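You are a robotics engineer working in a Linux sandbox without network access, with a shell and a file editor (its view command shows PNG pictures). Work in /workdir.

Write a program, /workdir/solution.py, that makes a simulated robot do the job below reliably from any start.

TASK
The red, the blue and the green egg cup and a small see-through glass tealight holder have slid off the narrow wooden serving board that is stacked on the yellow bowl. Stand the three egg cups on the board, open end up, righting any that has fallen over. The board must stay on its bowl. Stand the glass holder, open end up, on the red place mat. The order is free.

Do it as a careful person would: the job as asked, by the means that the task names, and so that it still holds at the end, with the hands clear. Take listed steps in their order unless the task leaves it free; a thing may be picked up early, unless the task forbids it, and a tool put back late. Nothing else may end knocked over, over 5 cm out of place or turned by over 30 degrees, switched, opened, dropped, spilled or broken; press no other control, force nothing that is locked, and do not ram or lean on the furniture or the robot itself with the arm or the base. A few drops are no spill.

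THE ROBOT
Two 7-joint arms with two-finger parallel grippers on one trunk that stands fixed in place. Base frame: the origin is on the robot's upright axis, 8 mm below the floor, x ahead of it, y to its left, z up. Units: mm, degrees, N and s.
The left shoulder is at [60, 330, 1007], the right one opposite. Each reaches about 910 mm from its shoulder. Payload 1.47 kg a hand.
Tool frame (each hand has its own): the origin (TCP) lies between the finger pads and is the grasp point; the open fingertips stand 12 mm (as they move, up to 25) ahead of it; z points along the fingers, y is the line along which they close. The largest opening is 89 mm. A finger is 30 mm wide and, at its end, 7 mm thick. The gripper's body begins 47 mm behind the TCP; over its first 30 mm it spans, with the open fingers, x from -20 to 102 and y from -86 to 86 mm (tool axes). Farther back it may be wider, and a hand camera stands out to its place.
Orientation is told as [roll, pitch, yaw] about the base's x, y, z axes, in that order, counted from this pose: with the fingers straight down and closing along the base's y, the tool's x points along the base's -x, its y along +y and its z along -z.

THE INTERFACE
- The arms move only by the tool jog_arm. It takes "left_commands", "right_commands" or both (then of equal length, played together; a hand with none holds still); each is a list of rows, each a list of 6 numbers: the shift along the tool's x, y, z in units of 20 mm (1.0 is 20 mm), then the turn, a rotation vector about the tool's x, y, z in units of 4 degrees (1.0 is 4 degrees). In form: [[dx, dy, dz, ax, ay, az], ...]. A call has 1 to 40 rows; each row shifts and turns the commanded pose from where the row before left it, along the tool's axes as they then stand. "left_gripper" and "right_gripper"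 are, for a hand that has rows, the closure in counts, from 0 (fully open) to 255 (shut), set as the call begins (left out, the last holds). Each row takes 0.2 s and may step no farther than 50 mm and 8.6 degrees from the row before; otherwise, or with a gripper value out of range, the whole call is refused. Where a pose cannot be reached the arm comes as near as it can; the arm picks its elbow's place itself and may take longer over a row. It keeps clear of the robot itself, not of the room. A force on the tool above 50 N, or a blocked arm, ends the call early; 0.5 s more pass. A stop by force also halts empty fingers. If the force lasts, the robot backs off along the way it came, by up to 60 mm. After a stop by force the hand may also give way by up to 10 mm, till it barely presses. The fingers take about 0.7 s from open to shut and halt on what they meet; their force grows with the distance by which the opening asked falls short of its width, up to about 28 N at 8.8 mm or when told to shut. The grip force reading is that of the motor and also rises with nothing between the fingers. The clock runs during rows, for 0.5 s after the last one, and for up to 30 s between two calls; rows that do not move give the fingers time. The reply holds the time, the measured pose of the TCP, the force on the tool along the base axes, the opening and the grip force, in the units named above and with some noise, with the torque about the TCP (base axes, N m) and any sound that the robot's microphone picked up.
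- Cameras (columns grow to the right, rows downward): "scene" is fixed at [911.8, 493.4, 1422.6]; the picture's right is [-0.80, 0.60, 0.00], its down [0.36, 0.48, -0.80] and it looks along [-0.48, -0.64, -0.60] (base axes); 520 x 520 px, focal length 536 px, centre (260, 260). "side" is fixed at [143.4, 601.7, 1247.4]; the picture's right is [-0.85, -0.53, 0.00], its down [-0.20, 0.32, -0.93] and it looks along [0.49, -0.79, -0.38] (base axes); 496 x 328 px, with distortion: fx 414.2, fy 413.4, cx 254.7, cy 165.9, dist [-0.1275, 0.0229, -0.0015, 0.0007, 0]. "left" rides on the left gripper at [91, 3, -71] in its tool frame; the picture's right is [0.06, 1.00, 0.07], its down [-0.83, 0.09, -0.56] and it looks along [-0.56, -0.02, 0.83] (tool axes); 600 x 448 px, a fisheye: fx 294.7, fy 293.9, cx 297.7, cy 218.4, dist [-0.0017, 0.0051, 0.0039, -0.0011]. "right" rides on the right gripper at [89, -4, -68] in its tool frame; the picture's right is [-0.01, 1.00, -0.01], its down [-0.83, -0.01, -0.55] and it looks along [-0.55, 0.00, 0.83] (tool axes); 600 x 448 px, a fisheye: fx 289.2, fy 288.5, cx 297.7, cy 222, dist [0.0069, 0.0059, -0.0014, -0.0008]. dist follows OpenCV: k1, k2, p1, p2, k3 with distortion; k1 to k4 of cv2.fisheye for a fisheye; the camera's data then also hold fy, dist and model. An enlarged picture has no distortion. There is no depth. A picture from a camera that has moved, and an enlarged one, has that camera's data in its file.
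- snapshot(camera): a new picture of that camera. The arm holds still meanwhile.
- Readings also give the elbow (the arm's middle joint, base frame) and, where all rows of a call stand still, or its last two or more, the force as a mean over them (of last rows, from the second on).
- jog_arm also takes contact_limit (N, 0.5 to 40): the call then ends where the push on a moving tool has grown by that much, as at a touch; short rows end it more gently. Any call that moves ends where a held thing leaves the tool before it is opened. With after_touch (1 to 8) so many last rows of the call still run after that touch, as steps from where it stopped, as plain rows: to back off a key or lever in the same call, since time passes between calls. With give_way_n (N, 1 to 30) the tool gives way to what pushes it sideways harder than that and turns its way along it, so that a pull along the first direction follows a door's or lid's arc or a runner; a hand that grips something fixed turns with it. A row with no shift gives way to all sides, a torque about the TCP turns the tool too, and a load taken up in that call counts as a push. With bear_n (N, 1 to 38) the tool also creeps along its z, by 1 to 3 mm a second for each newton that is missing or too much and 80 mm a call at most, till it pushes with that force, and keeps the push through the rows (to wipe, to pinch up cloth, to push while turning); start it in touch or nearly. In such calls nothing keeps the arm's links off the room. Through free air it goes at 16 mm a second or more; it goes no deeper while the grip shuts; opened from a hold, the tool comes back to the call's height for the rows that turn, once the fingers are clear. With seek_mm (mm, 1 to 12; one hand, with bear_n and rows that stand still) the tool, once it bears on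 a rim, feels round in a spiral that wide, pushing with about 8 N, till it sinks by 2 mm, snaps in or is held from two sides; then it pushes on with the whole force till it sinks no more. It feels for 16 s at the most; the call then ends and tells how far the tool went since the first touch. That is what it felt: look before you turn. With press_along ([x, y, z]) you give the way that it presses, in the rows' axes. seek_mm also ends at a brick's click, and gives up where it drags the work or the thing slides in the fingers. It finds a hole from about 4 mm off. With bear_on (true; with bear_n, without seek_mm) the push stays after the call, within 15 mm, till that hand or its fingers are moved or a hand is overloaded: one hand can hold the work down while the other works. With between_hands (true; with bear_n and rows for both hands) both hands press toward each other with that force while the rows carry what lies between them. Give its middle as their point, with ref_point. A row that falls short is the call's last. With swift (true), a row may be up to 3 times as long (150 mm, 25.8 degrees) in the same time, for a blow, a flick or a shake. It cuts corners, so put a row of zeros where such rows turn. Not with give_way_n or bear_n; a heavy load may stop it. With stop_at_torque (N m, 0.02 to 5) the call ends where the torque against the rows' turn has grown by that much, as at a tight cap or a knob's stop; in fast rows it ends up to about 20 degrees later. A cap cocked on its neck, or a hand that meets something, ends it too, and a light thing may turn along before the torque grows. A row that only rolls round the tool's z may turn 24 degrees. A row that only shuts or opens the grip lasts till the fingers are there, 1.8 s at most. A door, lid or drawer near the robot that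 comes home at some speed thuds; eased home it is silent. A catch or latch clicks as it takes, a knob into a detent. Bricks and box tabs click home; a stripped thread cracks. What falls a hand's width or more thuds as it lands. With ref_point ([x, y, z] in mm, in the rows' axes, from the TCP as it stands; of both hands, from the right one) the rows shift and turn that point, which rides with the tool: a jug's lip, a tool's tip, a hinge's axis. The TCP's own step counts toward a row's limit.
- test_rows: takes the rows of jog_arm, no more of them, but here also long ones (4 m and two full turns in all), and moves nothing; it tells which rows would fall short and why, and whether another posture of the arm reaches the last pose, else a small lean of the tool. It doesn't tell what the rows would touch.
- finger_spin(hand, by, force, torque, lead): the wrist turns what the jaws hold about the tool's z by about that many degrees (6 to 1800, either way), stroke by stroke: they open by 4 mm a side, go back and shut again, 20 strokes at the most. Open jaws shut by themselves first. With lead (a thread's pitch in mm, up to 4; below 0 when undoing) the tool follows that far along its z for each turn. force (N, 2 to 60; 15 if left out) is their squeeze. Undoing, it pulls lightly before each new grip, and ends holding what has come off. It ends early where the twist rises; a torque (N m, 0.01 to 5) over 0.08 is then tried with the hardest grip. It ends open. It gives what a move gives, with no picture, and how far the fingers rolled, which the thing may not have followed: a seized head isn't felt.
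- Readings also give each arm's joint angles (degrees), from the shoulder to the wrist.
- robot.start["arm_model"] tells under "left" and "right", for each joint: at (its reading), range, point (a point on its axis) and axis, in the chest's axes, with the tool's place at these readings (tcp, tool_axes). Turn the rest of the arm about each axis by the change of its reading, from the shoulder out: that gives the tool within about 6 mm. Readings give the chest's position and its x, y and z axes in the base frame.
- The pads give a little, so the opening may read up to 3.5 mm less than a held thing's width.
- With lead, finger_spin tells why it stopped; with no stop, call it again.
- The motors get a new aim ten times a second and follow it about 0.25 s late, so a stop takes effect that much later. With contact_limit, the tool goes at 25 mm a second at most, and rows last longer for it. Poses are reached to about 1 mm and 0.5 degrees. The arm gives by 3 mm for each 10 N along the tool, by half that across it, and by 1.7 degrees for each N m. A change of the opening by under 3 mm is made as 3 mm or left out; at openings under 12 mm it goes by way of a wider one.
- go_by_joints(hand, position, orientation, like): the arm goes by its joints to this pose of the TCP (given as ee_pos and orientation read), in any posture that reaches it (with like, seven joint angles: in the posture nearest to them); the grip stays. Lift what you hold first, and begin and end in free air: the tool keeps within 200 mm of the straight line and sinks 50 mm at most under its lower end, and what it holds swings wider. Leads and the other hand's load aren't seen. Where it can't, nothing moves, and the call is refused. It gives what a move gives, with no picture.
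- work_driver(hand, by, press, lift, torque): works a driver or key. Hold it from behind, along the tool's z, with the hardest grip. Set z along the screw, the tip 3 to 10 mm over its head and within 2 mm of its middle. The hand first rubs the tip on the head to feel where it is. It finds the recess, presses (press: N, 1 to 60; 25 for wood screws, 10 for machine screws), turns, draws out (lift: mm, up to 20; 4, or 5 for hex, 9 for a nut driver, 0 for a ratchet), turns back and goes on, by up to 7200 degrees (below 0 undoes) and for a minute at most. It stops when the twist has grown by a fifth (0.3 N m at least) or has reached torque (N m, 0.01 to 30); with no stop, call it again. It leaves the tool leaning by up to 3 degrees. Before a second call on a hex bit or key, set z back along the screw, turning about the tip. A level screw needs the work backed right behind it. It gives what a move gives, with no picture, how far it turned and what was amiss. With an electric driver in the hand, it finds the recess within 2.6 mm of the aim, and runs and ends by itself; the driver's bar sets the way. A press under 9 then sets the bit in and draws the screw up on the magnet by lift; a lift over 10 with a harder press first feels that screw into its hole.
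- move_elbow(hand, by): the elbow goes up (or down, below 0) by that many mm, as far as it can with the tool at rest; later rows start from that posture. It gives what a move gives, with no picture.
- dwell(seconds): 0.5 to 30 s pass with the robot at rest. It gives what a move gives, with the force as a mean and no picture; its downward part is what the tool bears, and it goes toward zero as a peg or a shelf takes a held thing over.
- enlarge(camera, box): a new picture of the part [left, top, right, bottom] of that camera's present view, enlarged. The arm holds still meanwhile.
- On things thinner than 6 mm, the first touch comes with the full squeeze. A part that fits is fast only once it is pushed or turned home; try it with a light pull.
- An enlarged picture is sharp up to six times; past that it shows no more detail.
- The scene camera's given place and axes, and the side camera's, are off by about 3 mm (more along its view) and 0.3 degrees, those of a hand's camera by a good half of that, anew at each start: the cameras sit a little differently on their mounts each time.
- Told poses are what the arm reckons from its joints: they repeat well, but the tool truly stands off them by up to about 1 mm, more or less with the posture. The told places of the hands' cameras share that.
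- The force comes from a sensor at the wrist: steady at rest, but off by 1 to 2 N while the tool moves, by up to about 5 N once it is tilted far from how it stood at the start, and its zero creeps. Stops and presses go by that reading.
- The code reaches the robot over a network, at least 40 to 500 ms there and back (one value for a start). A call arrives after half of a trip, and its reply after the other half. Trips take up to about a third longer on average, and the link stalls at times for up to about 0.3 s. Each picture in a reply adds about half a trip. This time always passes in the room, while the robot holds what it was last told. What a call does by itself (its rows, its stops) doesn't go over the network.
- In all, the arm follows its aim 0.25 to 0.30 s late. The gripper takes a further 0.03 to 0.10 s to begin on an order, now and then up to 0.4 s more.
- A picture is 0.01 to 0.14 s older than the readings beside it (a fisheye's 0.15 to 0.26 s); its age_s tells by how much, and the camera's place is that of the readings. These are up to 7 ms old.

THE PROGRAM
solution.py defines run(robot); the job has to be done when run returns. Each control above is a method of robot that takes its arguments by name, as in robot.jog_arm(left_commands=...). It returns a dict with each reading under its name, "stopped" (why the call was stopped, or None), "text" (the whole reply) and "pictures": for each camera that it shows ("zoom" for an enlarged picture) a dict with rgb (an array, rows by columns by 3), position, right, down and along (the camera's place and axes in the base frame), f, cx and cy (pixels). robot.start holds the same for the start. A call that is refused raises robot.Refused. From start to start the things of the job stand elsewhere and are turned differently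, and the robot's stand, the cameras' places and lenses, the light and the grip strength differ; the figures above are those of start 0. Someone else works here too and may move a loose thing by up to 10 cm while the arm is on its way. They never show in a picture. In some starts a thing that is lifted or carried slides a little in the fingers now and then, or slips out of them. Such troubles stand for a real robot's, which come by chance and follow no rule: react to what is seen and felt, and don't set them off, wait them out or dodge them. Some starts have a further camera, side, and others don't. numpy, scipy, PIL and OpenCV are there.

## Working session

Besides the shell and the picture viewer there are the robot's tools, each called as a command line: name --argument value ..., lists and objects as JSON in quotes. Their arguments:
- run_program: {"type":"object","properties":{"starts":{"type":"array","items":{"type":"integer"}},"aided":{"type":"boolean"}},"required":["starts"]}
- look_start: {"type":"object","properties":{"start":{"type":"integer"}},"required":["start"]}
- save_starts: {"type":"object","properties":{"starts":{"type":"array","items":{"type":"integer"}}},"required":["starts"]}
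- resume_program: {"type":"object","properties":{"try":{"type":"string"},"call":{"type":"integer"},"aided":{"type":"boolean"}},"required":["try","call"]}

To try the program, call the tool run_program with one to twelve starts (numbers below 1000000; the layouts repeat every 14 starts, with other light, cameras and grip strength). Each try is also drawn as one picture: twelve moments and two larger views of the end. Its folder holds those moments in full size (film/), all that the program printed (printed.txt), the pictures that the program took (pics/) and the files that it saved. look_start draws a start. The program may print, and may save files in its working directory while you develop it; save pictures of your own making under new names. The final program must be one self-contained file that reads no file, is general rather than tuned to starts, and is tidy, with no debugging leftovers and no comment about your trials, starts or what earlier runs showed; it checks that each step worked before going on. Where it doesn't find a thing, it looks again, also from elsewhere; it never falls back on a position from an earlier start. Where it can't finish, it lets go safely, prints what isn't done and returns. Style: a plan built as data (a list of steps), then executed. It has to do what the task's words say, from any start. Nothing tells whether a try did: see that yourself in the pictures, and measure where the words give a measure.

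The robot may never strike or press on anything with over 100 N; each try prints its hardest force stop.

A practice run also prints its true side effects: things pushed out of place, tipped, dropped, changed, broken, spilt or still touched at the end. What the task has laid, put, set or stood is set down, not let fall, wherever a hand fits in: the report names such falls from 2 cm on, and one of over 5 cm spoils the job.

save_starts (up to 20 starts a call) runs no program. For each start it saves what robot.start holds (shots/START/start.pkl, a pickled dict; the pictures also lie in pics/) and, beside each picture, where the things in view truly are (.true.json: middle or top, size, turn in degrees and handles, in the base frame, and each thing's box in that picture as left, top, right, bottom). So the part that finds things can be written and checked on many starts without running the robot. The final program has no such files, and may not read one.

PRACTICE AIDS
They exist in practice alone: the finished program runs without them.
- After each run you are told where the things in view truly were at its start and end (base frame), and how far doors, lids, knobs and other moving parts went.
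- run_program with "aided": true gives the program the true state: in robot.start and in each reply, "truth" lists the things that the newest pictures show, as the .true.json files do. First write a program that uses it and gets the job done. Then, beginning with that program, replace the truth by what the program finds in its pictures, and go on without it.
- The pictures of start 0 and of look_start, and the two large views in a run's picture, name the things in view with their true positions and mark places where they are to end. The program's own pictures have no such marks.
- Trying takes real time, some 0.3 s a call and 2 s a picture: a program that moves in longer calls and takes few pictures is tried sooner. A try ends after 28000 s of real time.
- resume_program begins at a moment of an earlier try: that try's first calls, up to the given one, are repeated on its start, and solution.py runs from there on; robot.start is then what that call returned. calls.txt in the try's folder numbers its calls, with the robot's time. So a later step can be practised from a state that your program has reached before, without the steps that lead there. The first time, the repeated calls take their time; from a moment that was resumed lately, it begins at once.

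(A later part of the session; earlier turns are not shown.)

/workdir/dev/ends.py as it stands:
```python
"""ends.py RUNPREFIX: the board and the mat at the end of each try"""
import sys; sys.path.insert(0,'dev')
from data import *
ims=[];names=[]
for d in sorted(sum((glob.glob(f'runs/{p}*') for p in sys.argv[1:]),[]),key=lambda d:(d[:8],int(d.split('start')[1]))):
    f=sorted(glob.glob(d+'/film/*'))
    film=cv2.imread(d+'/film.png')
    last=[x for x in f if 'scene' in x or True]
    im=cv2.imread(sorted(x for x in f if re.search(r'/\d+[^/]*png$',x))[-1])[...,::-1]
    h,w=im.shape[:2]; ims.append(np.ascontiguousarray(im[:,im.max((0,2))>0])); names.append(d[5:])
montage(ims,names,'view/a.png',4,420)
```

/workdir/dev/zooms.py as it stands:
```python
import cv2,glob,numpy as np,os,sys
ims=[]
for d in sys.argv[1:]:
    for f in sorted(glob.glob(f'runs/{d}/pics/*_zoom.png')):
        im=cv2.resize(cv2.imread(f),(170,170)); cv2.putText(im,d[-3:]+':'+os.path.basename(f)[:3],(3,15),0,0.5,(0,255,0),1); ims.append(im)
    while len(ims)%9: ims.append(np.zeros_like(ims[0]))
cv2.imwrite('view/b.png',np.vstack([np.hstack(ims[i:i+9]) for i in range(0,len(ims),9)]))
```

View /workdir/view/a.png

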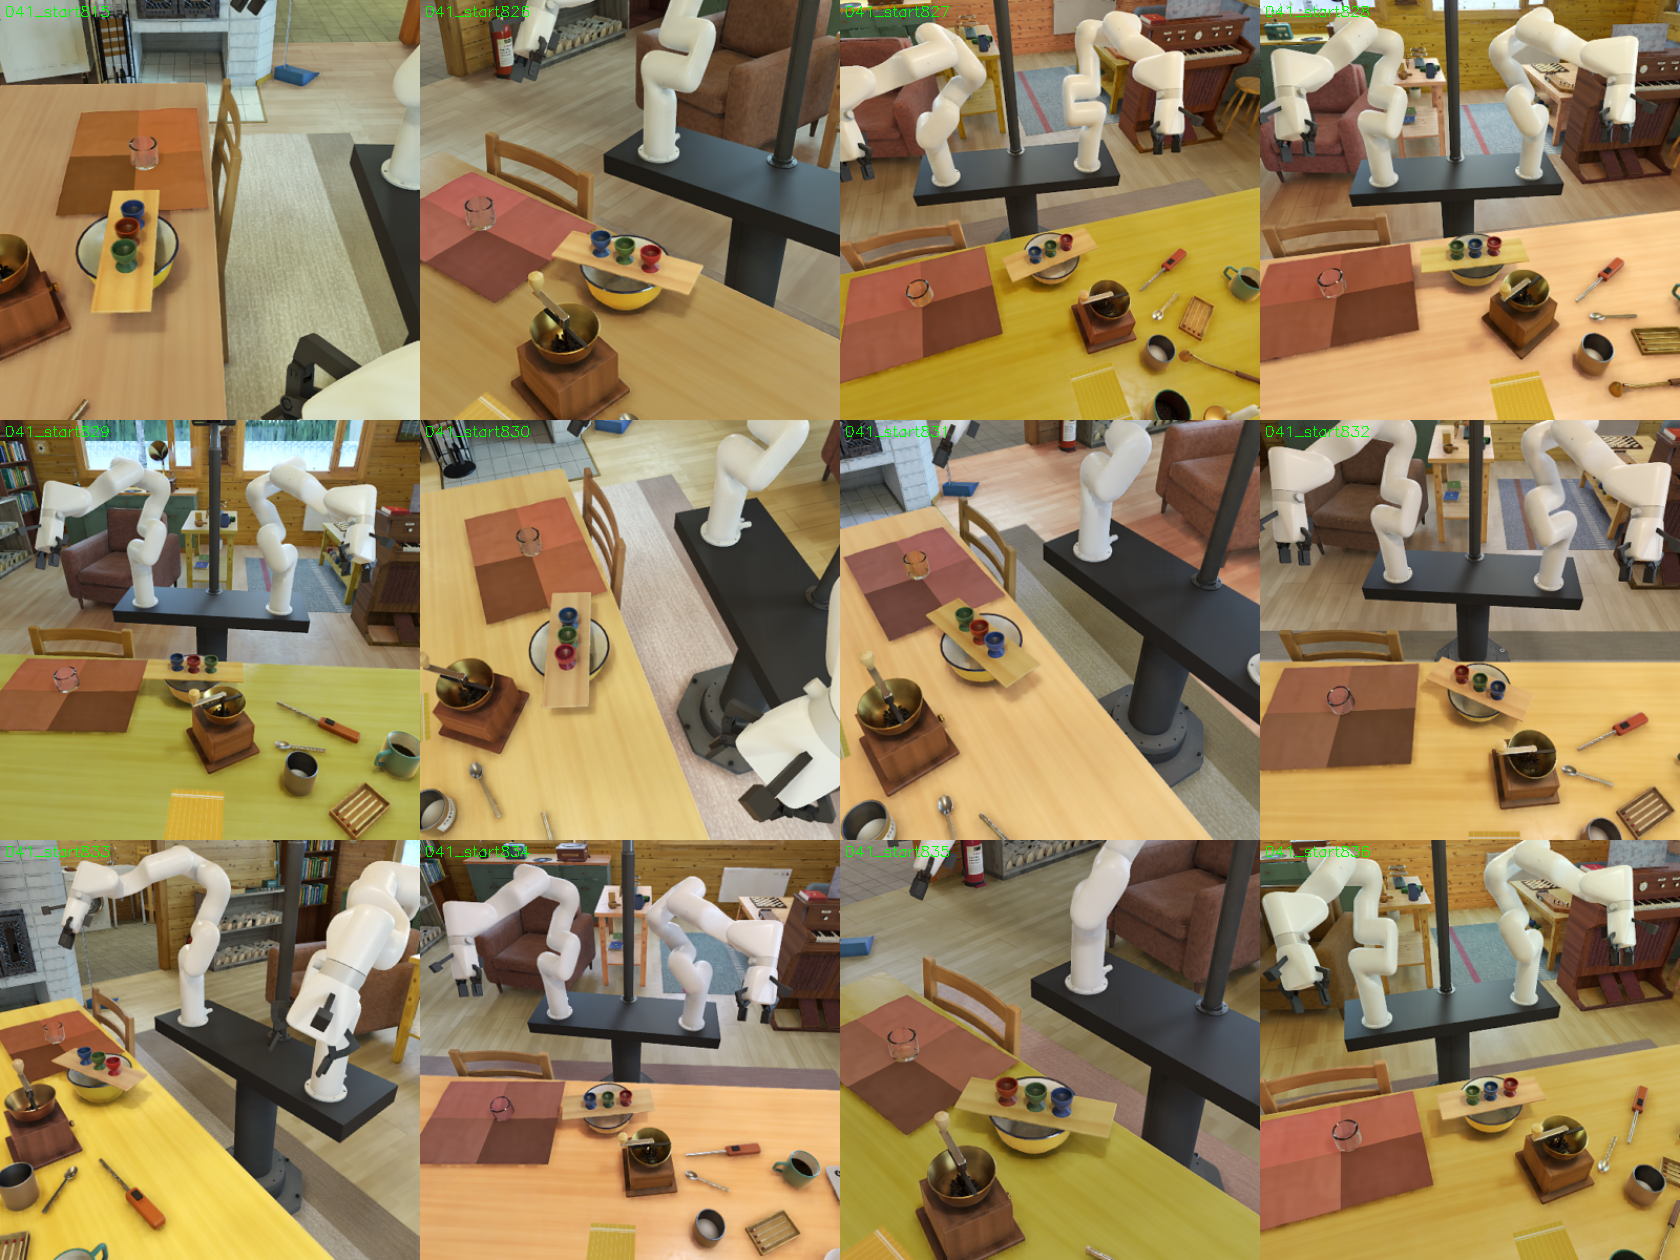

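View /workdir/view/b.png

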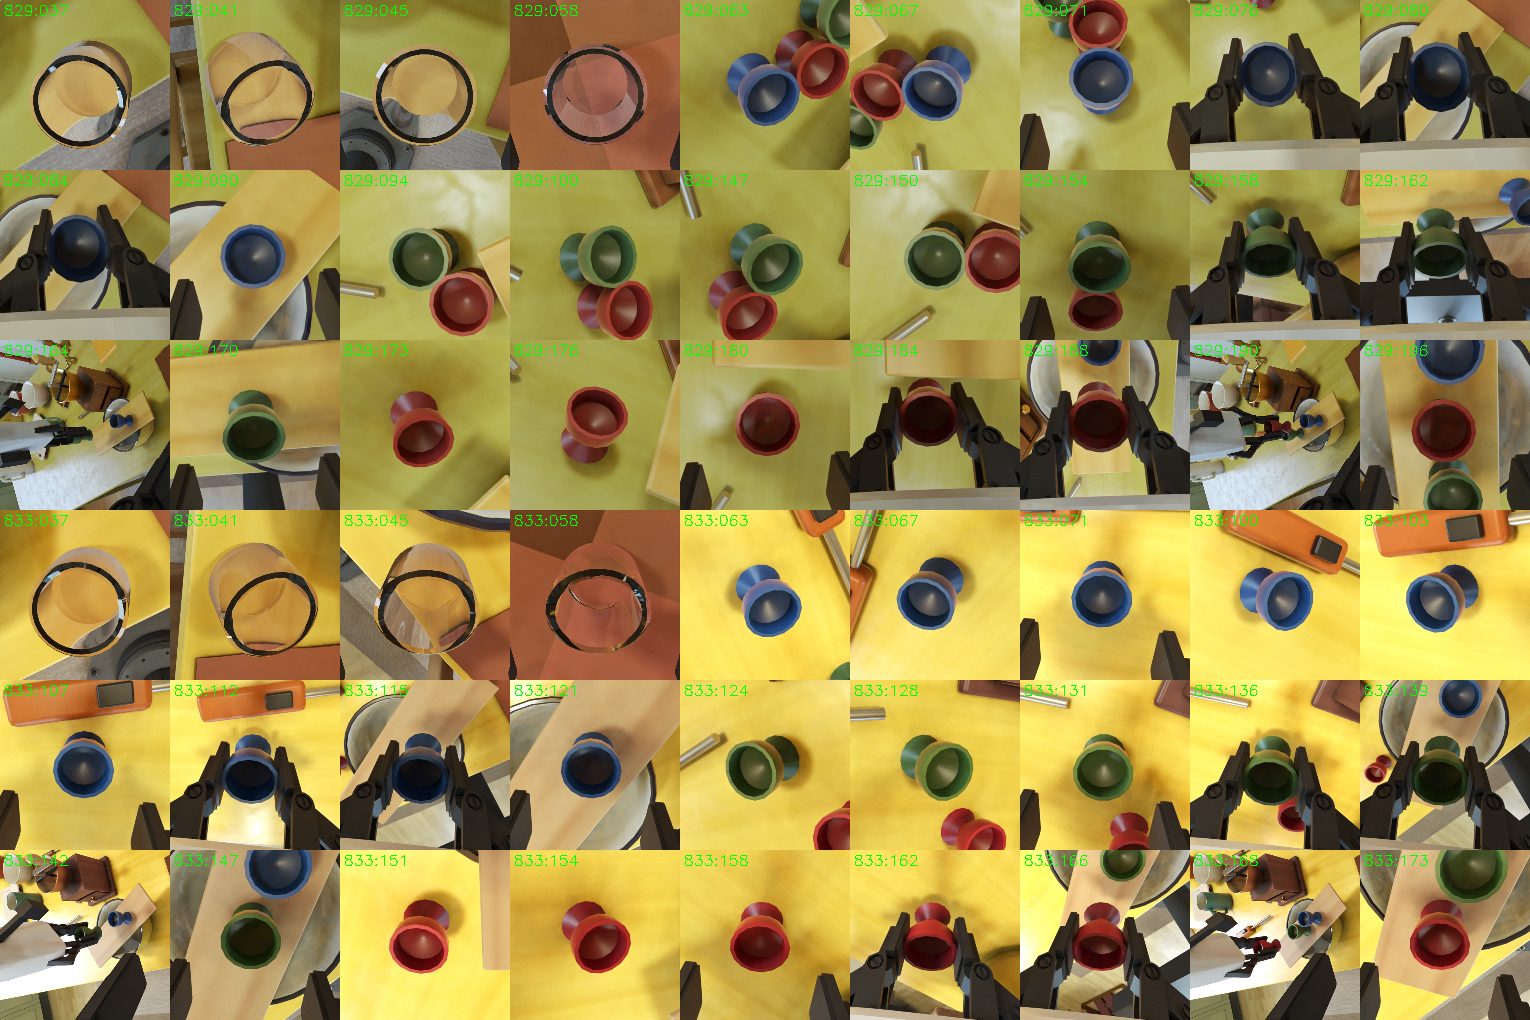

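run_program --starts '[837,838,839,840,841,842,843,844,846,851,852,853]'

```text
start 837: the program ran to its end; ended at 459 s after 182 calls; force stops 0; side effects: none; picture: runs/042_start837/film.png
truly, at the start (base frame, mm): egg cup middle [541.0, 294.0, 779.0], turned 116.0 degrees; serving board middle [677.0, 12.0, 842.0], turned 90.0 degrees; egg cup middle [538.0, 145.0, 779.0], turned -164.0 degrees; egg cup middle [645.0, 112.0, 778.0], turned 131.0 degrees; tealight holder middle [566.0, -132.0, 788.0], turned -90.0 degrees; place mat middle [693.0, -416.0, 759.0], its own corners [[519.0, -198.0, 760.0], [534.0, -645.0, 760.0], [867.0, -633.0, 760.0], [852.0, -186.0, 760.0]], 100% lying open
truly, at the end (base frame, mm): egg cup middle [680.0, -42.0, 866.0], turned 82.0 degrees; serving board middle [677.0, 12.0, 842.0], turned 90.0 degrees; egg cup middle [681.0, 14.0, 866.0], turned 140.0 degrees; egg cup middle [680.0, 67.0, 866.0], turned 172.0 degrees; tealight holder middle [673.0, -403.0, 789.0], turned -123.0 degrees; place mat middle [693.0, -416.0, 759.0], its own corners [[519.0, -198.0, 760.0], [534.0, -645.0, 760.0], [867.0, -633.0, 760.0], [852.0, -186.0, 760.0]], 100% lying open
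truly, parts that move: coffee mill crank turns from 0 (shut) to 360 (open) degrees: -0 at the start, -0 to -0 on the way, -0 at the end; coffee mill drawer slides from 0 (shut) to 85 (open) mm: 0 at the start, 0 to 0 on the way, 0 at the end; lighter button slides from 0 (shut) to 5 (open) mm: -0 at the start, -0 to -0 on the way, -0 at the end; kitchen scale tare button slides from 0 (shut) to 2 (open) mm: -0 at the start, -0 to -0 on the way, -0 at the end
Setback: the blue one is not in the fingers.

start 838: the program ran to its end; ended at 406 s after 153 calls; force stops 0; side effects: none; picture: runs/042_start838/film.png
truly, at the start (base frame, mm): egg cup middle [603.0, 423.0, 778.0], turned 136.0 degrees; serving board middle [601.0, -28.0, 841.0], turned -100.0 degrees; egg cup middle [484.0, 247.0, 778.0], turned 31.0 degrees; egg cup middle [618.0, 69.0, 778.0], turned 77.0 degrees; tealight holder middle [457.0, -41.0, 786.0], turned 168.0 degrees; place mat middle [624.0, -436.0, 758.0], its own corners [[447.0, -220.0, 758.0], [468.0, -667.0, 758.0], [800.0, -651.0, 758.0], [780.0, -205.0, 758.0]], 100% lying open; enamel bowl middle [596.0, -31.0, 797.0], turned -99.0 degrees
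truly, at the end (base frame, mm): egg cup middle [601.0, -34.0, 865.0], turned 29.0 degrees; serving board middle [601.0, -28.0, 841.0], turned -100.0 degrees; egg cup middle [591.0, -87.0, 865.0], turned 1.0 degrees; egg cup middle [611.0, 22.0, 865.0], turned 118.0 degrees; tealight holder middle [631.0, -468.0, 787.0], turned 119.0 degrees; place mat middle [624.0, -436.0, 758.0], its own corners [[447.0, -220.0, 758.0], [468.0, -667.0, 758.0], [800.0, -651.0, 758.0], [780.0, -205.0, 758.0]], 100% lying open; lighter button middle [758.0, 371.0, 782.0], slid to -0.0 (shut 0.0, open 5.0); gas lighter middle [738.0, 339.0, 768.0], turned -121.0 degrees
truly, parts that move: coffee mill crank turns from 0 (shut) to 360 (open) degrees: -0 at the start, -0 to -0 on the way, -0 at the end; coffee mill drawer slides from 0 (shut) to 85 (open) mm: 0 at the start, 0 to 0 on the way, 0 at the end; lighter button slides from 0 (shut) to 5 (open) mm: -0 at the start, -0 to -0 on the way, -0 at the end; kitchen scale tare button slides from 0 (shut) to 2 (open) mm: -0 at the start, -0 to -0 on the way, -0 at the end

start 839: the program ran to its end; ended at 387 s after 155 calls; force stops 0; side effects: none; picture: runs/042_start839/film.png
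truly, at the start (base frame, mm): egg cup middle [659.0, 408.0, 777.0], turned -100.0 degrees; serving board middle [631.0, -40.0, 840.0], turned 77.0 degrees; egg cup middle [675.0, 182.0, 777.0], turned -96.0 degrees; egg cup middle [635.0, 158.0, 777.0], turned -88.0 degrees; tealight holder middle [516.0, -143.0, 785.0], turned -78.0 degrees; place mat middle [667.0, -424.0, 757.0], its own corners [[483.0, -215.0, 757.0], [520.0, -661.0, 757.0], [852.0, -633.0, 757.0], [815.0, -188.0, 757.0]], 100% lying open
truly, at the end (base frame, mm): egg cup middle [621.0, -90.0, 863.0], turned -156.0 degrees; serving board middle [631.0, -40.0, 840.0], turned 77.0 degrees; egg cup middle [631.0, -37.0, 863.0], turned 136.0 degrees; egg cup middle [645.0, 19.0, 863.0], turned -104.0 degrees; tealight holder middle [649.0, -450.0, 786.0], turned -126.0 degrees; place mat middle [667.0, -424.0, 757.0], its own corners [[483.0, -215.0, 757.0], [520.0, -661.0, 757.0], [852.0, -633.0, 757.0], [815.0, -188.0, 757.0]], 100% lying open; lighter button middle [741.0, 460.0, 781.0], slid to -0.0 (shut 0.0, open 5.0); gas lighter middle [739.0, 422.0, 767.0], turned -93.0 degrees
truly, parts that move: coffee mill crank turns from 0 (shut) to 360 (open) degrees: -0 at the start, -0 to -0 on the way, -0 at the end; coffee mill drawer slides from 0 (shut) to 85 (open) mm: 0 at the start, 0 to 0 on the way, 0 at the end; lighter button slides from 0 (shut) to 5 (open) mm: -0 at the start, -0 to -0 on the way, -0 at the end; kitchen scale tare button slides from 0 (shut) to 2 (open) mm: -0 at the start, -0 to -0 on the way, -0 at the end
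Setback: the glass one is not where it was expected.

start 840: the program ran to its end; ended at 347 s after 150 calls; force stops 0; side effects: none; picture: runs/042_start840/film.png
truly, at the start (base frame, mm): egg cup middle [666.0, 156.0, 778.0], turned 135.0 degrees; serving board middle [643.0, -43.0, 841.0], turned 101.0 degrees; egg cup middle [552.0, 132.0, 778.0], turned 146.0 degrees; egg cup middle [724.0, 39.0, 777.0], turned 51.0 degrees; tealight holder middle [536.0, -168.0, 787.0], turned -99.0 degrees; place mat middle [658.0, -461.0, 759.0], its own corners [[495.0, -235.0, 759.0], [488.0, -682.0, 759.0], [821.0, -687.0, 759.0], [828.0, -240.0, 759.0]], 100% lying open; enamel bowl middle [645.0, -44.0, 798.0], turned -82.0 degrees
truly, at the end (base frame, mm): egg cup middle [645.0, -44.0, 865.0], turned 151.0 degrees; serving board middle [643.0, -43.0, 841.0], turned 101.0 degrees; egg cup middle [653.0, -96.0, 865.0], turned 127.0 degrees; egg cup middle [632.0, 12.0, 865.0], turned 50.0 degrees; tealight holder middle [647.0, -452.0, 788.0], turned -133.0 degrees; place mat middle [658.0, -461.0, 759.0], its own corners [[495.0, -235.0, 759.0], [488.0, -682.0, 759.0], [821.0, -687.0, 759.0], [828.0, -240.0, 759.0]], 100% lying open
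truly, parts that move: coffee mill crank turns from 0 (shut) to 360 (open) degrees: -0 at the start, -0 to -0 on the way, -0 at the end; coffee mill drawer slides from 0 (shut) to 85 (open) mm: 0 at the start, 0 to 0 on the way, 0 at the end; lighter button slides from 0 (shut) to 5 (open) mm: -0 at the start, -0 to -0 on the way, -0 at the end

start 841: the program ran to its end; ended at 303 s after 129 calls; force stops 0; side effects: none; picture: runs/042_start841/film.png
truly, at the start (base frame, mm): egg cup middle [493.0, 187.0, 773.0], turned -122.0 degrees; serving board middle [618.0, 72.0, 836.0], turned -73.0 degrees; egg cup middle [501.0, 616.0, 773.0], turned 20.0 degrees; egg cup middle [667.0, 271.0, 772.0], turned 29.0 degrees; tealight holder middle [523.0, -92.0, 782.0], turned -84.0 degrees; place mat middle [695.0, -348.0, 753.0], its own corners [[494.0, -154.0, 754.0], [566.0, -595.0, 754.0], [895.0, -542.0, 754.0], [823.0, -101.0, 754.0]], 100% lying open; lighter button middle [671.0, 474.0, 778.0], slid to -0.0 (shut 0.0, open 5.0); enamel bowl middle [622.0, 72.0, 793.0], turned -83.0 degrees; gas lighter middle [690.0, 442.0, 764.0], turned -58.0 degrees
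truly, at the end (base frame, mm): egg cup middle [617.0, 71.0, 860.0], turned 170.0 degrees; serving board middle [618.0, 72.0, 836.0], turned -73.0 degrees; egg cup middle [632.0, 18.0, 860.0], turned -39.0 degrees; egg cup middle [602.0, 123.0, 860.0], turned 39.0 degrees; tealight holder middle [667.0, -312.0, 783.0], turned -112.0 degrees; place mat middle [695.0, -348.0, 753.0], its own corners [[494.0, -154.0, 754.0], [566.0, -595.0, 754.0], [895.0, -542.0, 754.0], [823.0, -101.0, 754.0]], 100% lying open; lighter button middle [671.0, 474.0, 778.0], slid to -0.0 (shut 0.0, open 5.0); gas lighter middle [690.0, 442.0, 764.0], turned -58.0 degrees
truly, parts that move: lighter button slides from 0 (shut) to 5 (open) mm: -0 at the start, -0 to -0 on the way, -0 at the end; coffee mill crank turns from 0 (shut) to 360 (open) degrees: -0 at the start, -0 to -0 on the way, -0 at the end; coffee mill drawer slides from 0 (shut) to 85 (open) mm: 0 at the start, 0 to 0 on the way, 0 at the end; kitchen scale tare button slides from 0 (shut) to 2 (open) mm: -0 at the start, -0 to -0 on the way, -0 at the end

start 842: the program ran to its end; ended at 421 s after 155 calls; force stops 0; side effects: none; picture: runs/042_start842/film.png
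truly, at the start (base frame, mm): egg cup middle [486.0, 148.0, 762.0], turned 68.0 degrees; serving board middle [635.0, 13.0, 824.0], turned -87.0 degrees; egg cup middle [449.0, 539.0, 762.0], turned 127.0 degrees; egg cup middle [666.0, 234.0, 761.0], turned 104.0 degrees; tealight holder middle [518.0, -132.0, 769.0], turned -87.0 degrees; place mat middle [679.0, -393.0, 741.0], its own corners [[486.0, -192.0, 741.0], [542.0, -636.0, 741.0], [872.0, -594.0, 741.0], [816.0, -151.0, 741.0]], 100% lying open; lighter button middle [683.0, 420.0, 766.0], slid to -0.0 (shut 0.0, open 5.0); gas lighter middle [705.0, 389.0, 751.0], turned -55.0 degrees; enamel bowl middle [630.0, 17.0, 781.0], turned -87.0 degrees
truly, at the end (base frame, mm): egg cup middle [638.0, -40.0, 849.0], turned 61.0 degrees; serving board middle [635.0, 13.0, 824.0], turned -87.0 degrees; egg cup middle [633.0, 16.0, 849.0], turned 41.0 degrees; egg cup middle [629.0, 70.0, 849.0], turned -170.0 degrees; tealight holder middle [662.0, -401.0, 770.0], turned -113.0 degrees; place mat middle [679.0, -393.0, 741.0], its own corners [[486.0, -192.0, 741.0], [542.0, -636.0, 741.0], [872.0, -594.0, 741.0], [816.0, -151.0, 741.0]], 100% lying open; lighter button middle [683.0, 420.0, 766.0], slid to -0.0 (shut 0.0, open 5.0); gas lighter middle [705.0, 389.0, 751.0], turned -55.0 degrees
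truly, parts that move: lighter button slides from 0 (shut) to 5 (open) mm: -0 at the start, -0 to -0 on the way, -0 at the end; coffee mill crank turns from 0 (shut) to 360 (open) degrees: -0 at the start, -0 to -0 on the way, -0 at the end; coffee mill drawer slides from 0 (shut) to 85 (open) mm: 0 at the start, 0 to 0 on the way, 0 at the end; kitchen scale tare button slides from 0 (shut) to 2 (open) mm: -0 at the start, -0 to -0 on the way, -0 at the end
Setback: the blue one is not where it was expected.

start 843: the program ran to its end; ended at 370 s after 132 calls; force stops 0; side effects: none; picture: runs/042_start843/film.png
truly, at the start (base frame, mm): egg cup middle [733.0, 221.0, 773.0], turned 47.0 degrees; serving board middle [685.0, 17.0, 836.0], turned -87.0 degrees; egg cup middle [655.0, 221.0, 773.0], turned -169.0 degrees; egg cup middle [694.0, 205.0, 773.0], turned -87.0 degrees; tealight holder middle [564.0, -108.0, 781.0], turned 93.0 degrees; place mat middle [733.0, -384.0, 753.0], its own corners [[546.0, -177.0, 753.0], [589.0, -622.0, 753.0], [920.0, -590.0, 753.0], [878.0, -145.0, 753.0]], 100% lying open
truly, at the end (base frame, mm): egg cup middle [683.0, 69.0, 860.0], turned 40.0 degrees; serving board middle [685.0, 17.0, 836.0], turned -87.0 degrees; egg cup middle [687.0, -37.0, 860.0], turned 160.0 degrees; egg cup middle [687.0, 14.0, 860.0], turned -83.0 degrees; tealight holder middle [706.0, -354.0, 782.0], turned 60.0 degrees; place mat middle [733.0, -384.0, 753.0], its own corners [[546.0, -177.0, 753.0], [589.0, -622.0, 753.0], [920.0, -590.0, 753.0], [878.0, -145.0, 753.0]], 100% lying open
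truly, parts that move: coffee mill crank turns from 0 (shut) to 360 (open) degrees: -0 at the start, -0 to -0 on the way, -0 at the end; coffee mill drawer slides from 0 (shut) to 85 (open) mm: 0 at the start, 0 to 0 on the way, 0 at the end; lighter button slides from 0 (shut) to 5 (open) mm: -0 at the start, -0 to -0 on the way, -0 at the end; kitchen scale tare button slides from 0 (shut) to 2 (open) mm: -0 at the start, -0 to -0 on the way, -0 at the end

start 844: the program ran to its end; ended at 352 s after 129 calls; force stops 0; side effects: none; picture: runs/042_start844/film.png
truly, at the start (base frame, mm): egg cup middle [473.0, 64.0, 778.0], turned 79.0 degrees; serving board middle [611.0, 24.0, 840.0], turned -104.0 degrees; egg cup middle [698.0, 198.0, 778.0], turned -65.0 degrees; egg cup middle [674.0, 324.0, 776.0], turned -48.0 degrees; tealight holder middle [503.0, -118.0, 785.0], turned -77.0 degrees; place mat middle [652.0, -388.0, 757.0], its own corners [[469.0, -177.0, 757.0], [502.0, -623.0, 757.0], [834.0, -598.0, 757.0], [802.0, -153.0, 757.0]], 100% lying open; enamel bowl middle [610.0, 26.0, 797.0], turned -88.0 degrees
truly, at the end (base frame, mm): egg cup middle [601.0, -26.0, 864.0], turned 85.0 degrees; serving board middle [611.0, 24.0, 840.0], turned -104.0 degrees; egg cup middle [613.0, 27.0, 864.0], turned -82.0 degrees; egg cup middle [626.0, 76.0, 864.0], turned 22.0 degrees; tealight holder middle [654.0, -403.0, 786.0], turned -151.0 degrees; place mat middle [652.0, -388.0, 757.0], its own corners [[469.0, -177.0, 757.0], [502.0, -623.0, 757.0], [834.0, -598.0, 757.0], [802.0, -153.0, 757.0]], 100% lying open; lighter button middle [716.0, 502.0, 781.0], slid to -0.0 (shut 0.0, open 5.0); gas lighter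 middle [721.0, 465.0, 767.0], turned -83.0 degrees
truly, parts that move: coffee mill crank turns from 0 (shut) to 360 (open) degrees: -0 at the start, -0 to -0 on the way, -0 at the end; coffee mill drawer slides from 0 (shut) to 85 (open) mm: 0 at the start, 0 to 0 on the way, 0 at the end; lighter button slides from 0 (shut) to 5 (open) mm: -0 at the start, -0 to -0 on the way, -0 at the end; kitchen scale tare button slides from 0 (shut) to 2 (open) mm: -0 at the start, -0 to -0 on the way, -0 at the end

start 846: the program ran to its end; ended at 342 s after 133 calls; force stops 0; side effects: none; picture: runs/042_start846/film.png
truly, at the start (base frame, mm): egg cup middle [528.0, 309.0, 762.0], turned -102.0 degrees; serving board middle [668.0, 63.0, 825.0], turned 68.0 degrees; egg cup middle [687.0, 428.0, 762.0], turned -67.0 degrees; egg cup middle [656.0, 408.0, 769.0], turned -121.0 degrees; tealight holder middle [573.0, -78.0, 770.0], turned -86.0 degrees; place mat middle [733.0, -347.0, 742.0], its own corners [[541.0, -145.0, 742.0], [595.0, -589.0, 742.0], [925.0, -549.0, 742.0], [872.0, -105.0, 742.0]], 100% lying open
truly, at the end (base frame, mm): egg cup middle [671.0, 67.0, 848.0], turned 160.0 degrees; serving board middle [668.0, 63.0, 825.0], turned 68.0 degrees; egg cup middle [693.0, 118.0, 848.0], turned -60.0 degrees; egg cup middle [647.0, 18.0, 848.0], turned -164.0 degrees; tealight holder middle [710.0, -313.0, 771.0], turned -176.0 degrees; place mat middle [733.0, -347.0, 742.0], its own corners [[541.0, -145.0, 742.0], [595.0, -589.0, 742.0], [925.0, -549.0, 742.0], [872.0, -105.0, 742.0]], 100% lying open; lighter button middle [726.0, 481.0, 766.0], slid to -0.0 (shut 0.0, open 5.0); gas lighter middle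 [744.0, 448.0, 752.0], turned -61.0 degrees
truly, parts that move: coffee mill crank turns from 0 (shut) to 360 (open) degrees: -0 at the start, -0 to -0 on the way, -0 at the end; coffee mill drawer slides from 0 (shut) to 85 (open) mm: 0 at the start, 0 to 0 on the way, 0 at the end; lighter button slides from 0 (shut) to 5 (open) mm: -0 at the start, -0 to -0 on the way, -0 at the end

start 851: the program ran to its end; ended at 577 s after 211 calls; force stops 0; side effects: none; picture: runs/042_start851/film.png
truly, at the start (base frame, mm): egg cup middle [541.0, 294.0, 779.0], turned 116.0 degrees; serving board middle [677.0, 12.0, 842.0], turned 90.0 degrees; egg cup middle [538.0, 145.0, 779.0], turned -164.0 degrees; egg cup middle [645.0, 112.0, 778.0], turned 131.0 degrees; tealight holder middle [566.0, -132.0, 788.0], turned -90.0 degrees; place mat middle [693.0, -415.0, 759.0], its own corners [[519.0, -198.0, 760.0], [534.0, -644.0, 760.0], [867.0, -633.0, 760.0], [852.0, -186.0, 760.0]], 100% lying open
truly, at the end (base frame, mm): egg cup middle [679.0, -40.0, 866.0], turned 82.0 degrees; serving board middle [677.0, 12.0, 842.0], turned 90.0 degrees; egg cup middle [678.0, 15.0, 866.0], turned 139.0 degrees; egg cup middle [681.0, 72.0, 866.0], turned -175.0 degrees; tealight holder middle [673.0, -402.0, 789.0], turned -56.0 degrees; place mat middle [693.0, -415.0, 759.0], its own corners [[519.0, -198.0, 760.0], [534.0, -644.0, 760.0], [867.0, -633.0, 760.0], [852.0, -186.0, 760.0]], 100% lying open
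truly, parts that move: coffee mill crank turns from 0 (shut) to 360 (open) degrees: -0 at the start, -0 to -0 on the way, -0 at the end; coffee mill drawer slides from 0 (shut) to 85 (open) mm: 0 at the start, 0 to 0 on the way, 0 at the end; lighter button slides from 0 (shut) to 5 (open) mm: -0 at the start, -0 to -0 on the way, -0 at the end; kitchen scale tare button slides from 0 (shut) to 2 (open) mm: -0 at the start, -0 to -0 on the way, -0 at the end
Setback: the glass one is not where it was expected.
Setback: the left arm stopped in row 6 (left hand): the held thing left the tool.

start 852: the program ran to its end; ended at 496 s after 176 calls; force stops 0; side effects: none; picture: runs/042_start852/film.png
truly, at the start (base frame, mm): egg cup middle [603.0, 423.0, 778.0], turned 136.0 degrees; serving board middle [601.0, -28.0, 841.0], turned -100.0 degrees; egg cup middle [484.0, 247.0, 778.0], turned 31.0 degrees; egg cup middle [618.0, 69.0, 778.0], turned 77.0 degrees; tealight holder middle [457.0, -41.0, 786.0], turned 168.0 degrees; place mat middle [624.0, -436.0, 758.0], its own corners [[447.0, -220.0, 758.0], [468.0, -667.0, 758.0], [800.0, -651.0, 758.0], [780.0, -205.0, 758.0]], 100% lying open; enamel bowl middle [596.0, -31.0, 797.0], turned -99.0 degrees
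truly, at the end (base frame, mm): egg cup middle [591.0, -86.0, 865.0], turned 87.0 degrees; serving board middle [601.0, -28.0, 841.0], turned -100.0 degrees; egg cup middle [600.0, -31.0, 865.0], turned -63.0 degrees; egg cup middle [611.0, 23.0, 865.0], turned 117.0 degrees; tealight holder middle [624.0, -464.0, 787.0], turned 118.0 degrees; place mat middle [624.0, -436.0, 758.0], its own corners [[447.0, -220.0, 758.0], [468.0, -667.0, 758.0], [800.0, -651.0, 758.0], [780.0, -205.0, 758.0]], 100% lying open; lighter button middle [758.0, 371.0, 782.0], slid to -0.0 (shut 0.0, open 5.0); gas lighter middle [738.0, 339.0, 768.0], turned -121.0 degrees; stoneware mug middle [819.0, 513.0, 797.0], turned -79.0 degrees
truly, parts that move: coffee mill crank turns from 0 (shut) to 360 (open) degrees: -0 at the start, -0 to -0 on the way, -0 at the end; coffee mill drawer slides from 0 (shut) to 85 (open) mm: 0 at the start, 0 to 0 on the way, 0 at the end; lighter button slides from 0 (shut) to 5 (open) mm: -0 at the start, -0 to -0 on the way, -0 at the end; kitchen scale tare button slides from 0 (shut) to 2 (open) mm: -0 at the start, -0 to -0 on the way, -0 at the end
Setback: the blue one is not where it was expected.

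start 853: the program ran to its end; ended at 335 s after 129 calls; force stops 0; side effects: none; picture: runs/042_start853/film.png
truly, at the start (base frame, mm): egg cup middle [659.0, 408.0, 777.0], turned -100.0 degrees; serving board middle [631.0, -40.0, 840.0], turned 77.0 degrees; egg cup middle [675.0, 182.0, 777.0], turned -96.0 degrees; egg cup middle [635.0, 158.0, 777.0], turned -88.0 degrees; tealight holder middle [516.0, -143.0, 785.0], turned -78.0 degrees; place mat middle [667.0, -424.0, 757.0], its own corners [[483.0, -215.0, 757.0], [520.0, -661.0, 757.0], [852.0, -633.0, 757.0], [815.0, -187.0, 757.0]], 100% lying open; enamel bowl middle [631.0, -36.0, 796.0], turned -97.0 degrees
truly, at the end (base frame, mm): egg cup middle [623.0, -89.0, 863.0], turned -154.0 degrees; serving board middle [631.0, -40.0, 840.0], turned 77.0 degrees; egg cup middle [632.0, -33.0, 863.0], turned 137.0 degrees; egg cup middle [643.0, 15.0, 863.0], turned -98.0 degrees; tealight holder middle [654.0, -426.0, 786.0], turned -110.0 degrees; place mat middle [667.0, -424.0, 757.0], its own corners [[483.0, -215.0, 757.0], [520.0, -661.0, 757.0], [852.0, -633.0, 757.0], [815.0, -187.0, 757.0]], 100% lying open; lighter button middle [741.0, 460.0, 781.0], slid to -0.0 (shut 0.0, open 5.0); gas lighter middle [739.0, 423.0, 767.0], turned -93.0 degrees
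truly, parts that move: coffee mill crank turns from 0 (shut) to 360 (open) degrees: -0 at the start, -0 to -0 on the way, -0 at the end; coffee mill drawer slides from 0 (shut) to 85 (open) mm: 0 at the start, 0 to 0 on the way, 0 at the end; lighter button slides from 0 (shut) to 5 (open) mm: -0 at the start, -0 to -0 on the way, -0 at the end; kitchen scale tare button slides from 0 (shut) to 2 (open) mm: -0 at the start, -0 to -0 on the way, -0 at the end
```

```bash
cd /workdir && python3 dev/ends.py 042; python3 dev/zooms.py 042_start851 042_start837; cmp solution.py runs/042_start853/solution.py && cmp solution.py runs/041_start815/solution.py && echo same; grep -n -i "truth\|open(\|pickle\|debug\|start [0-9]" solution.py; grep -c "" runs/04[12]_*/printed.txt | grep -v ":0"; grep -l "Not done" runs/04[12]_*/printed.txt
```

```text
same
runs/041_start815/printed.txt:1
runs/041_start829/printed.txt:1
runs/041_start831/printed.txt:1
runs/041_start833/printed.txt:1
runs/041_start835/printed.txt:1
runs/042_start837/printed.txt:1
runs/042_start839/printed.txt:1
runs/042_start842/printed.txt:1
runs/042_start851/printed.txt:2
runs/042_start852/printed.txt:1
```

View /workdir/view/a.png

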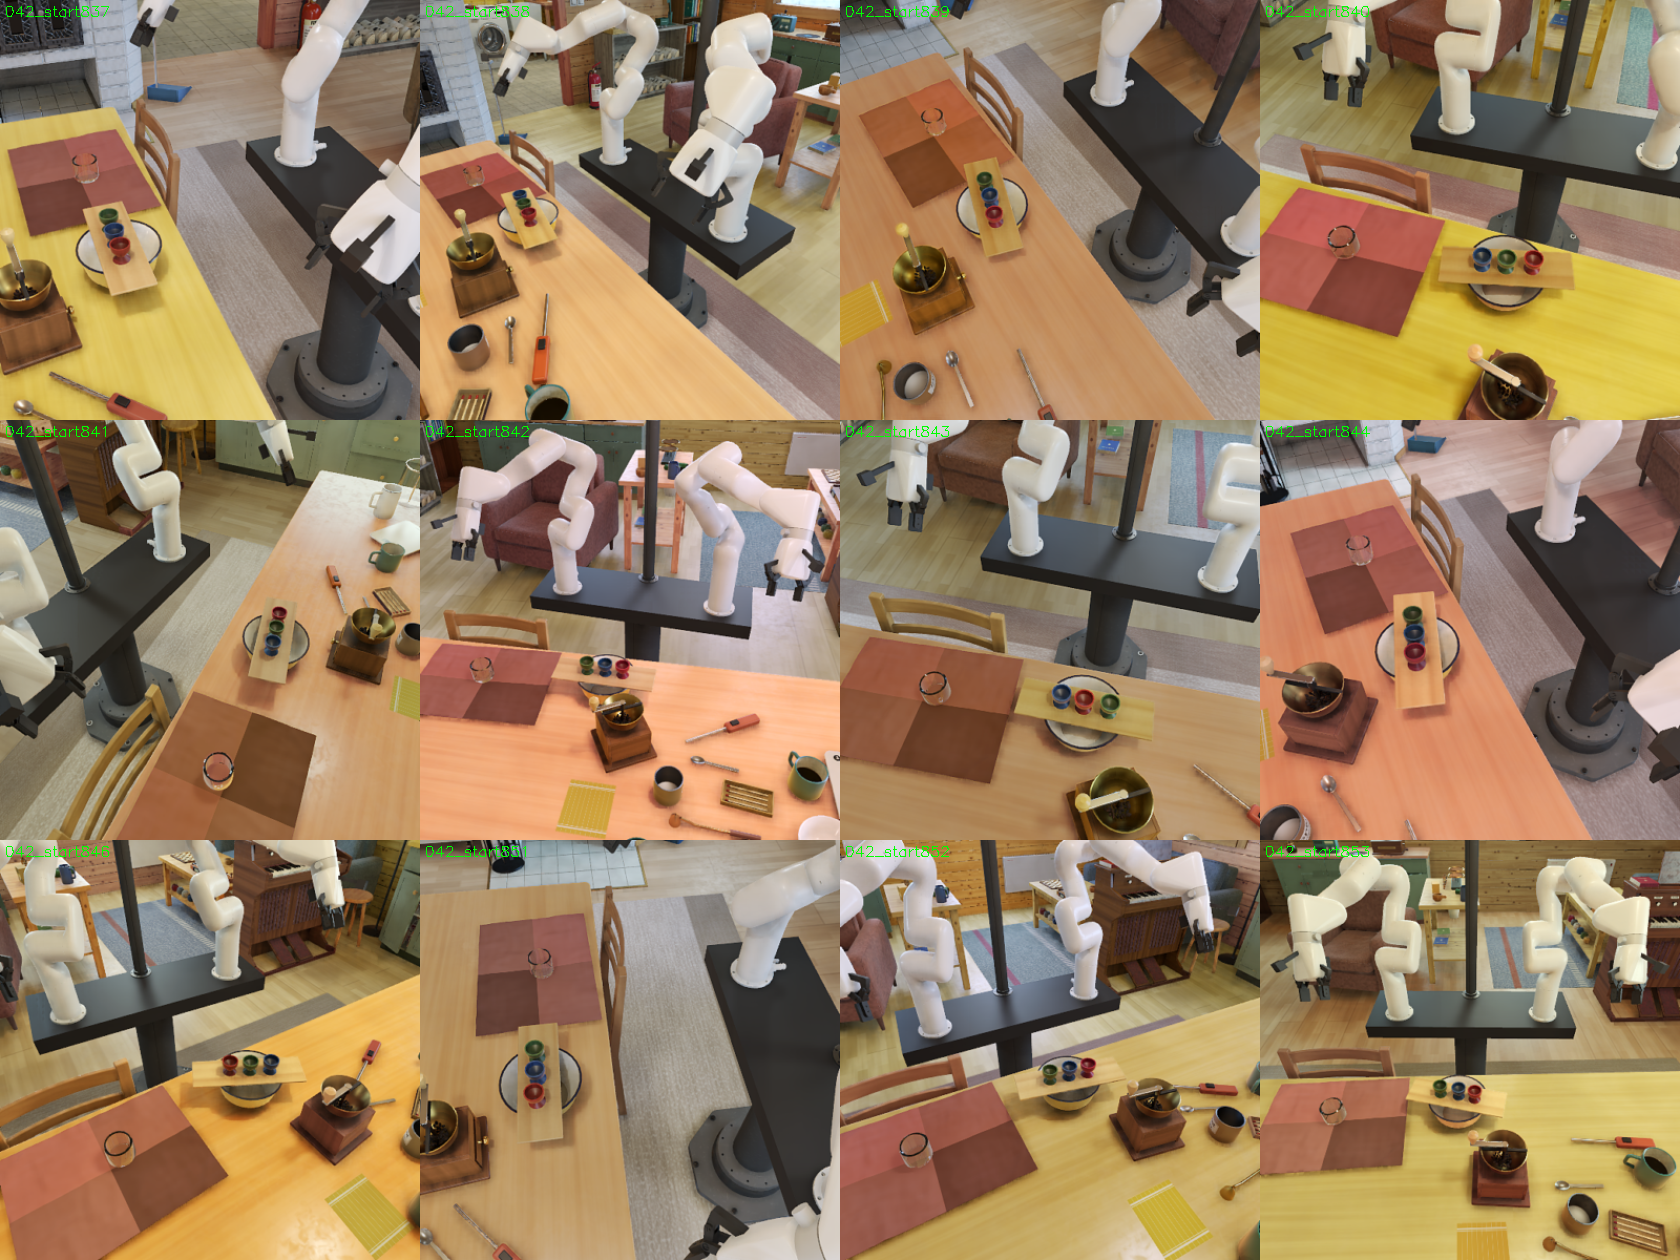

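View /workdir/view/b.png

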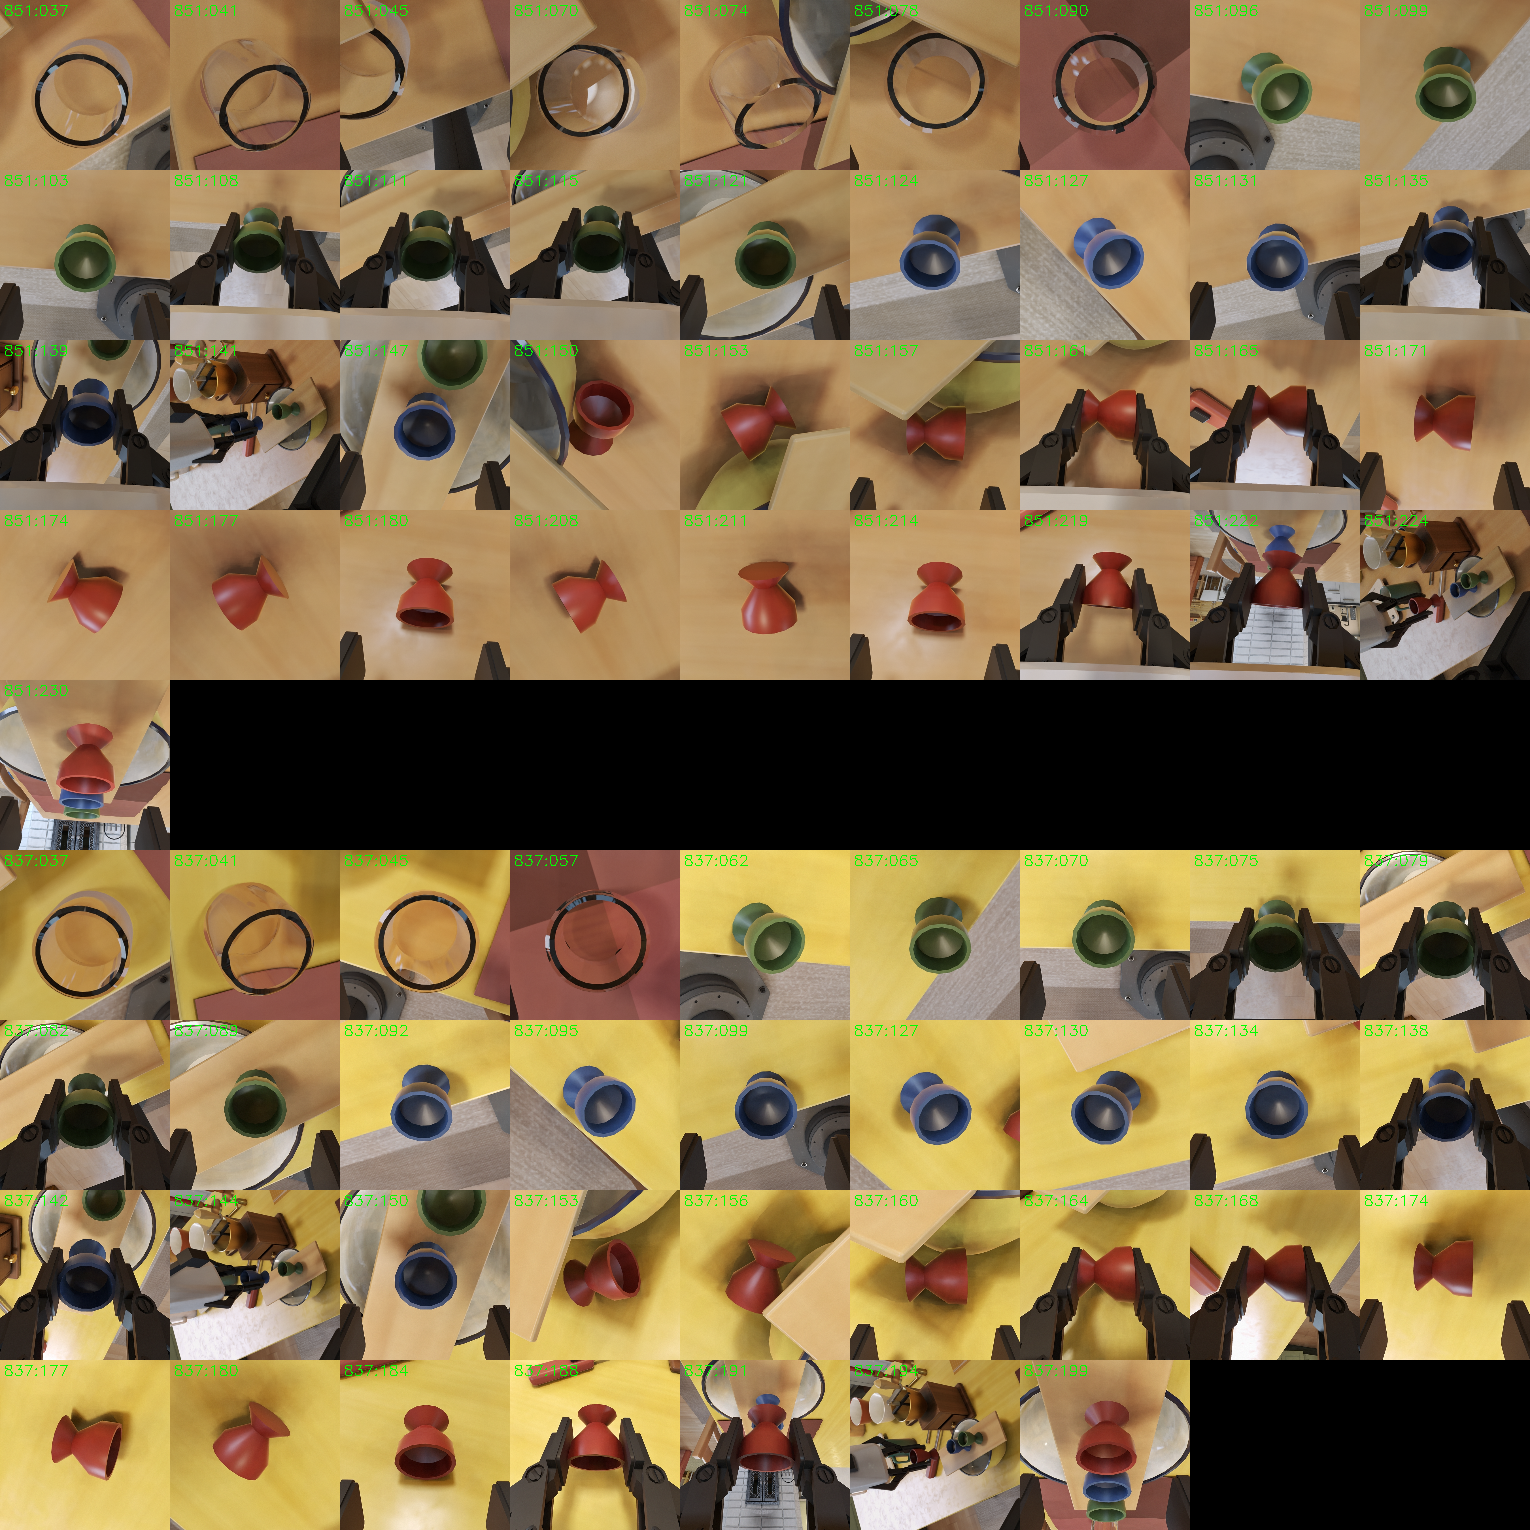

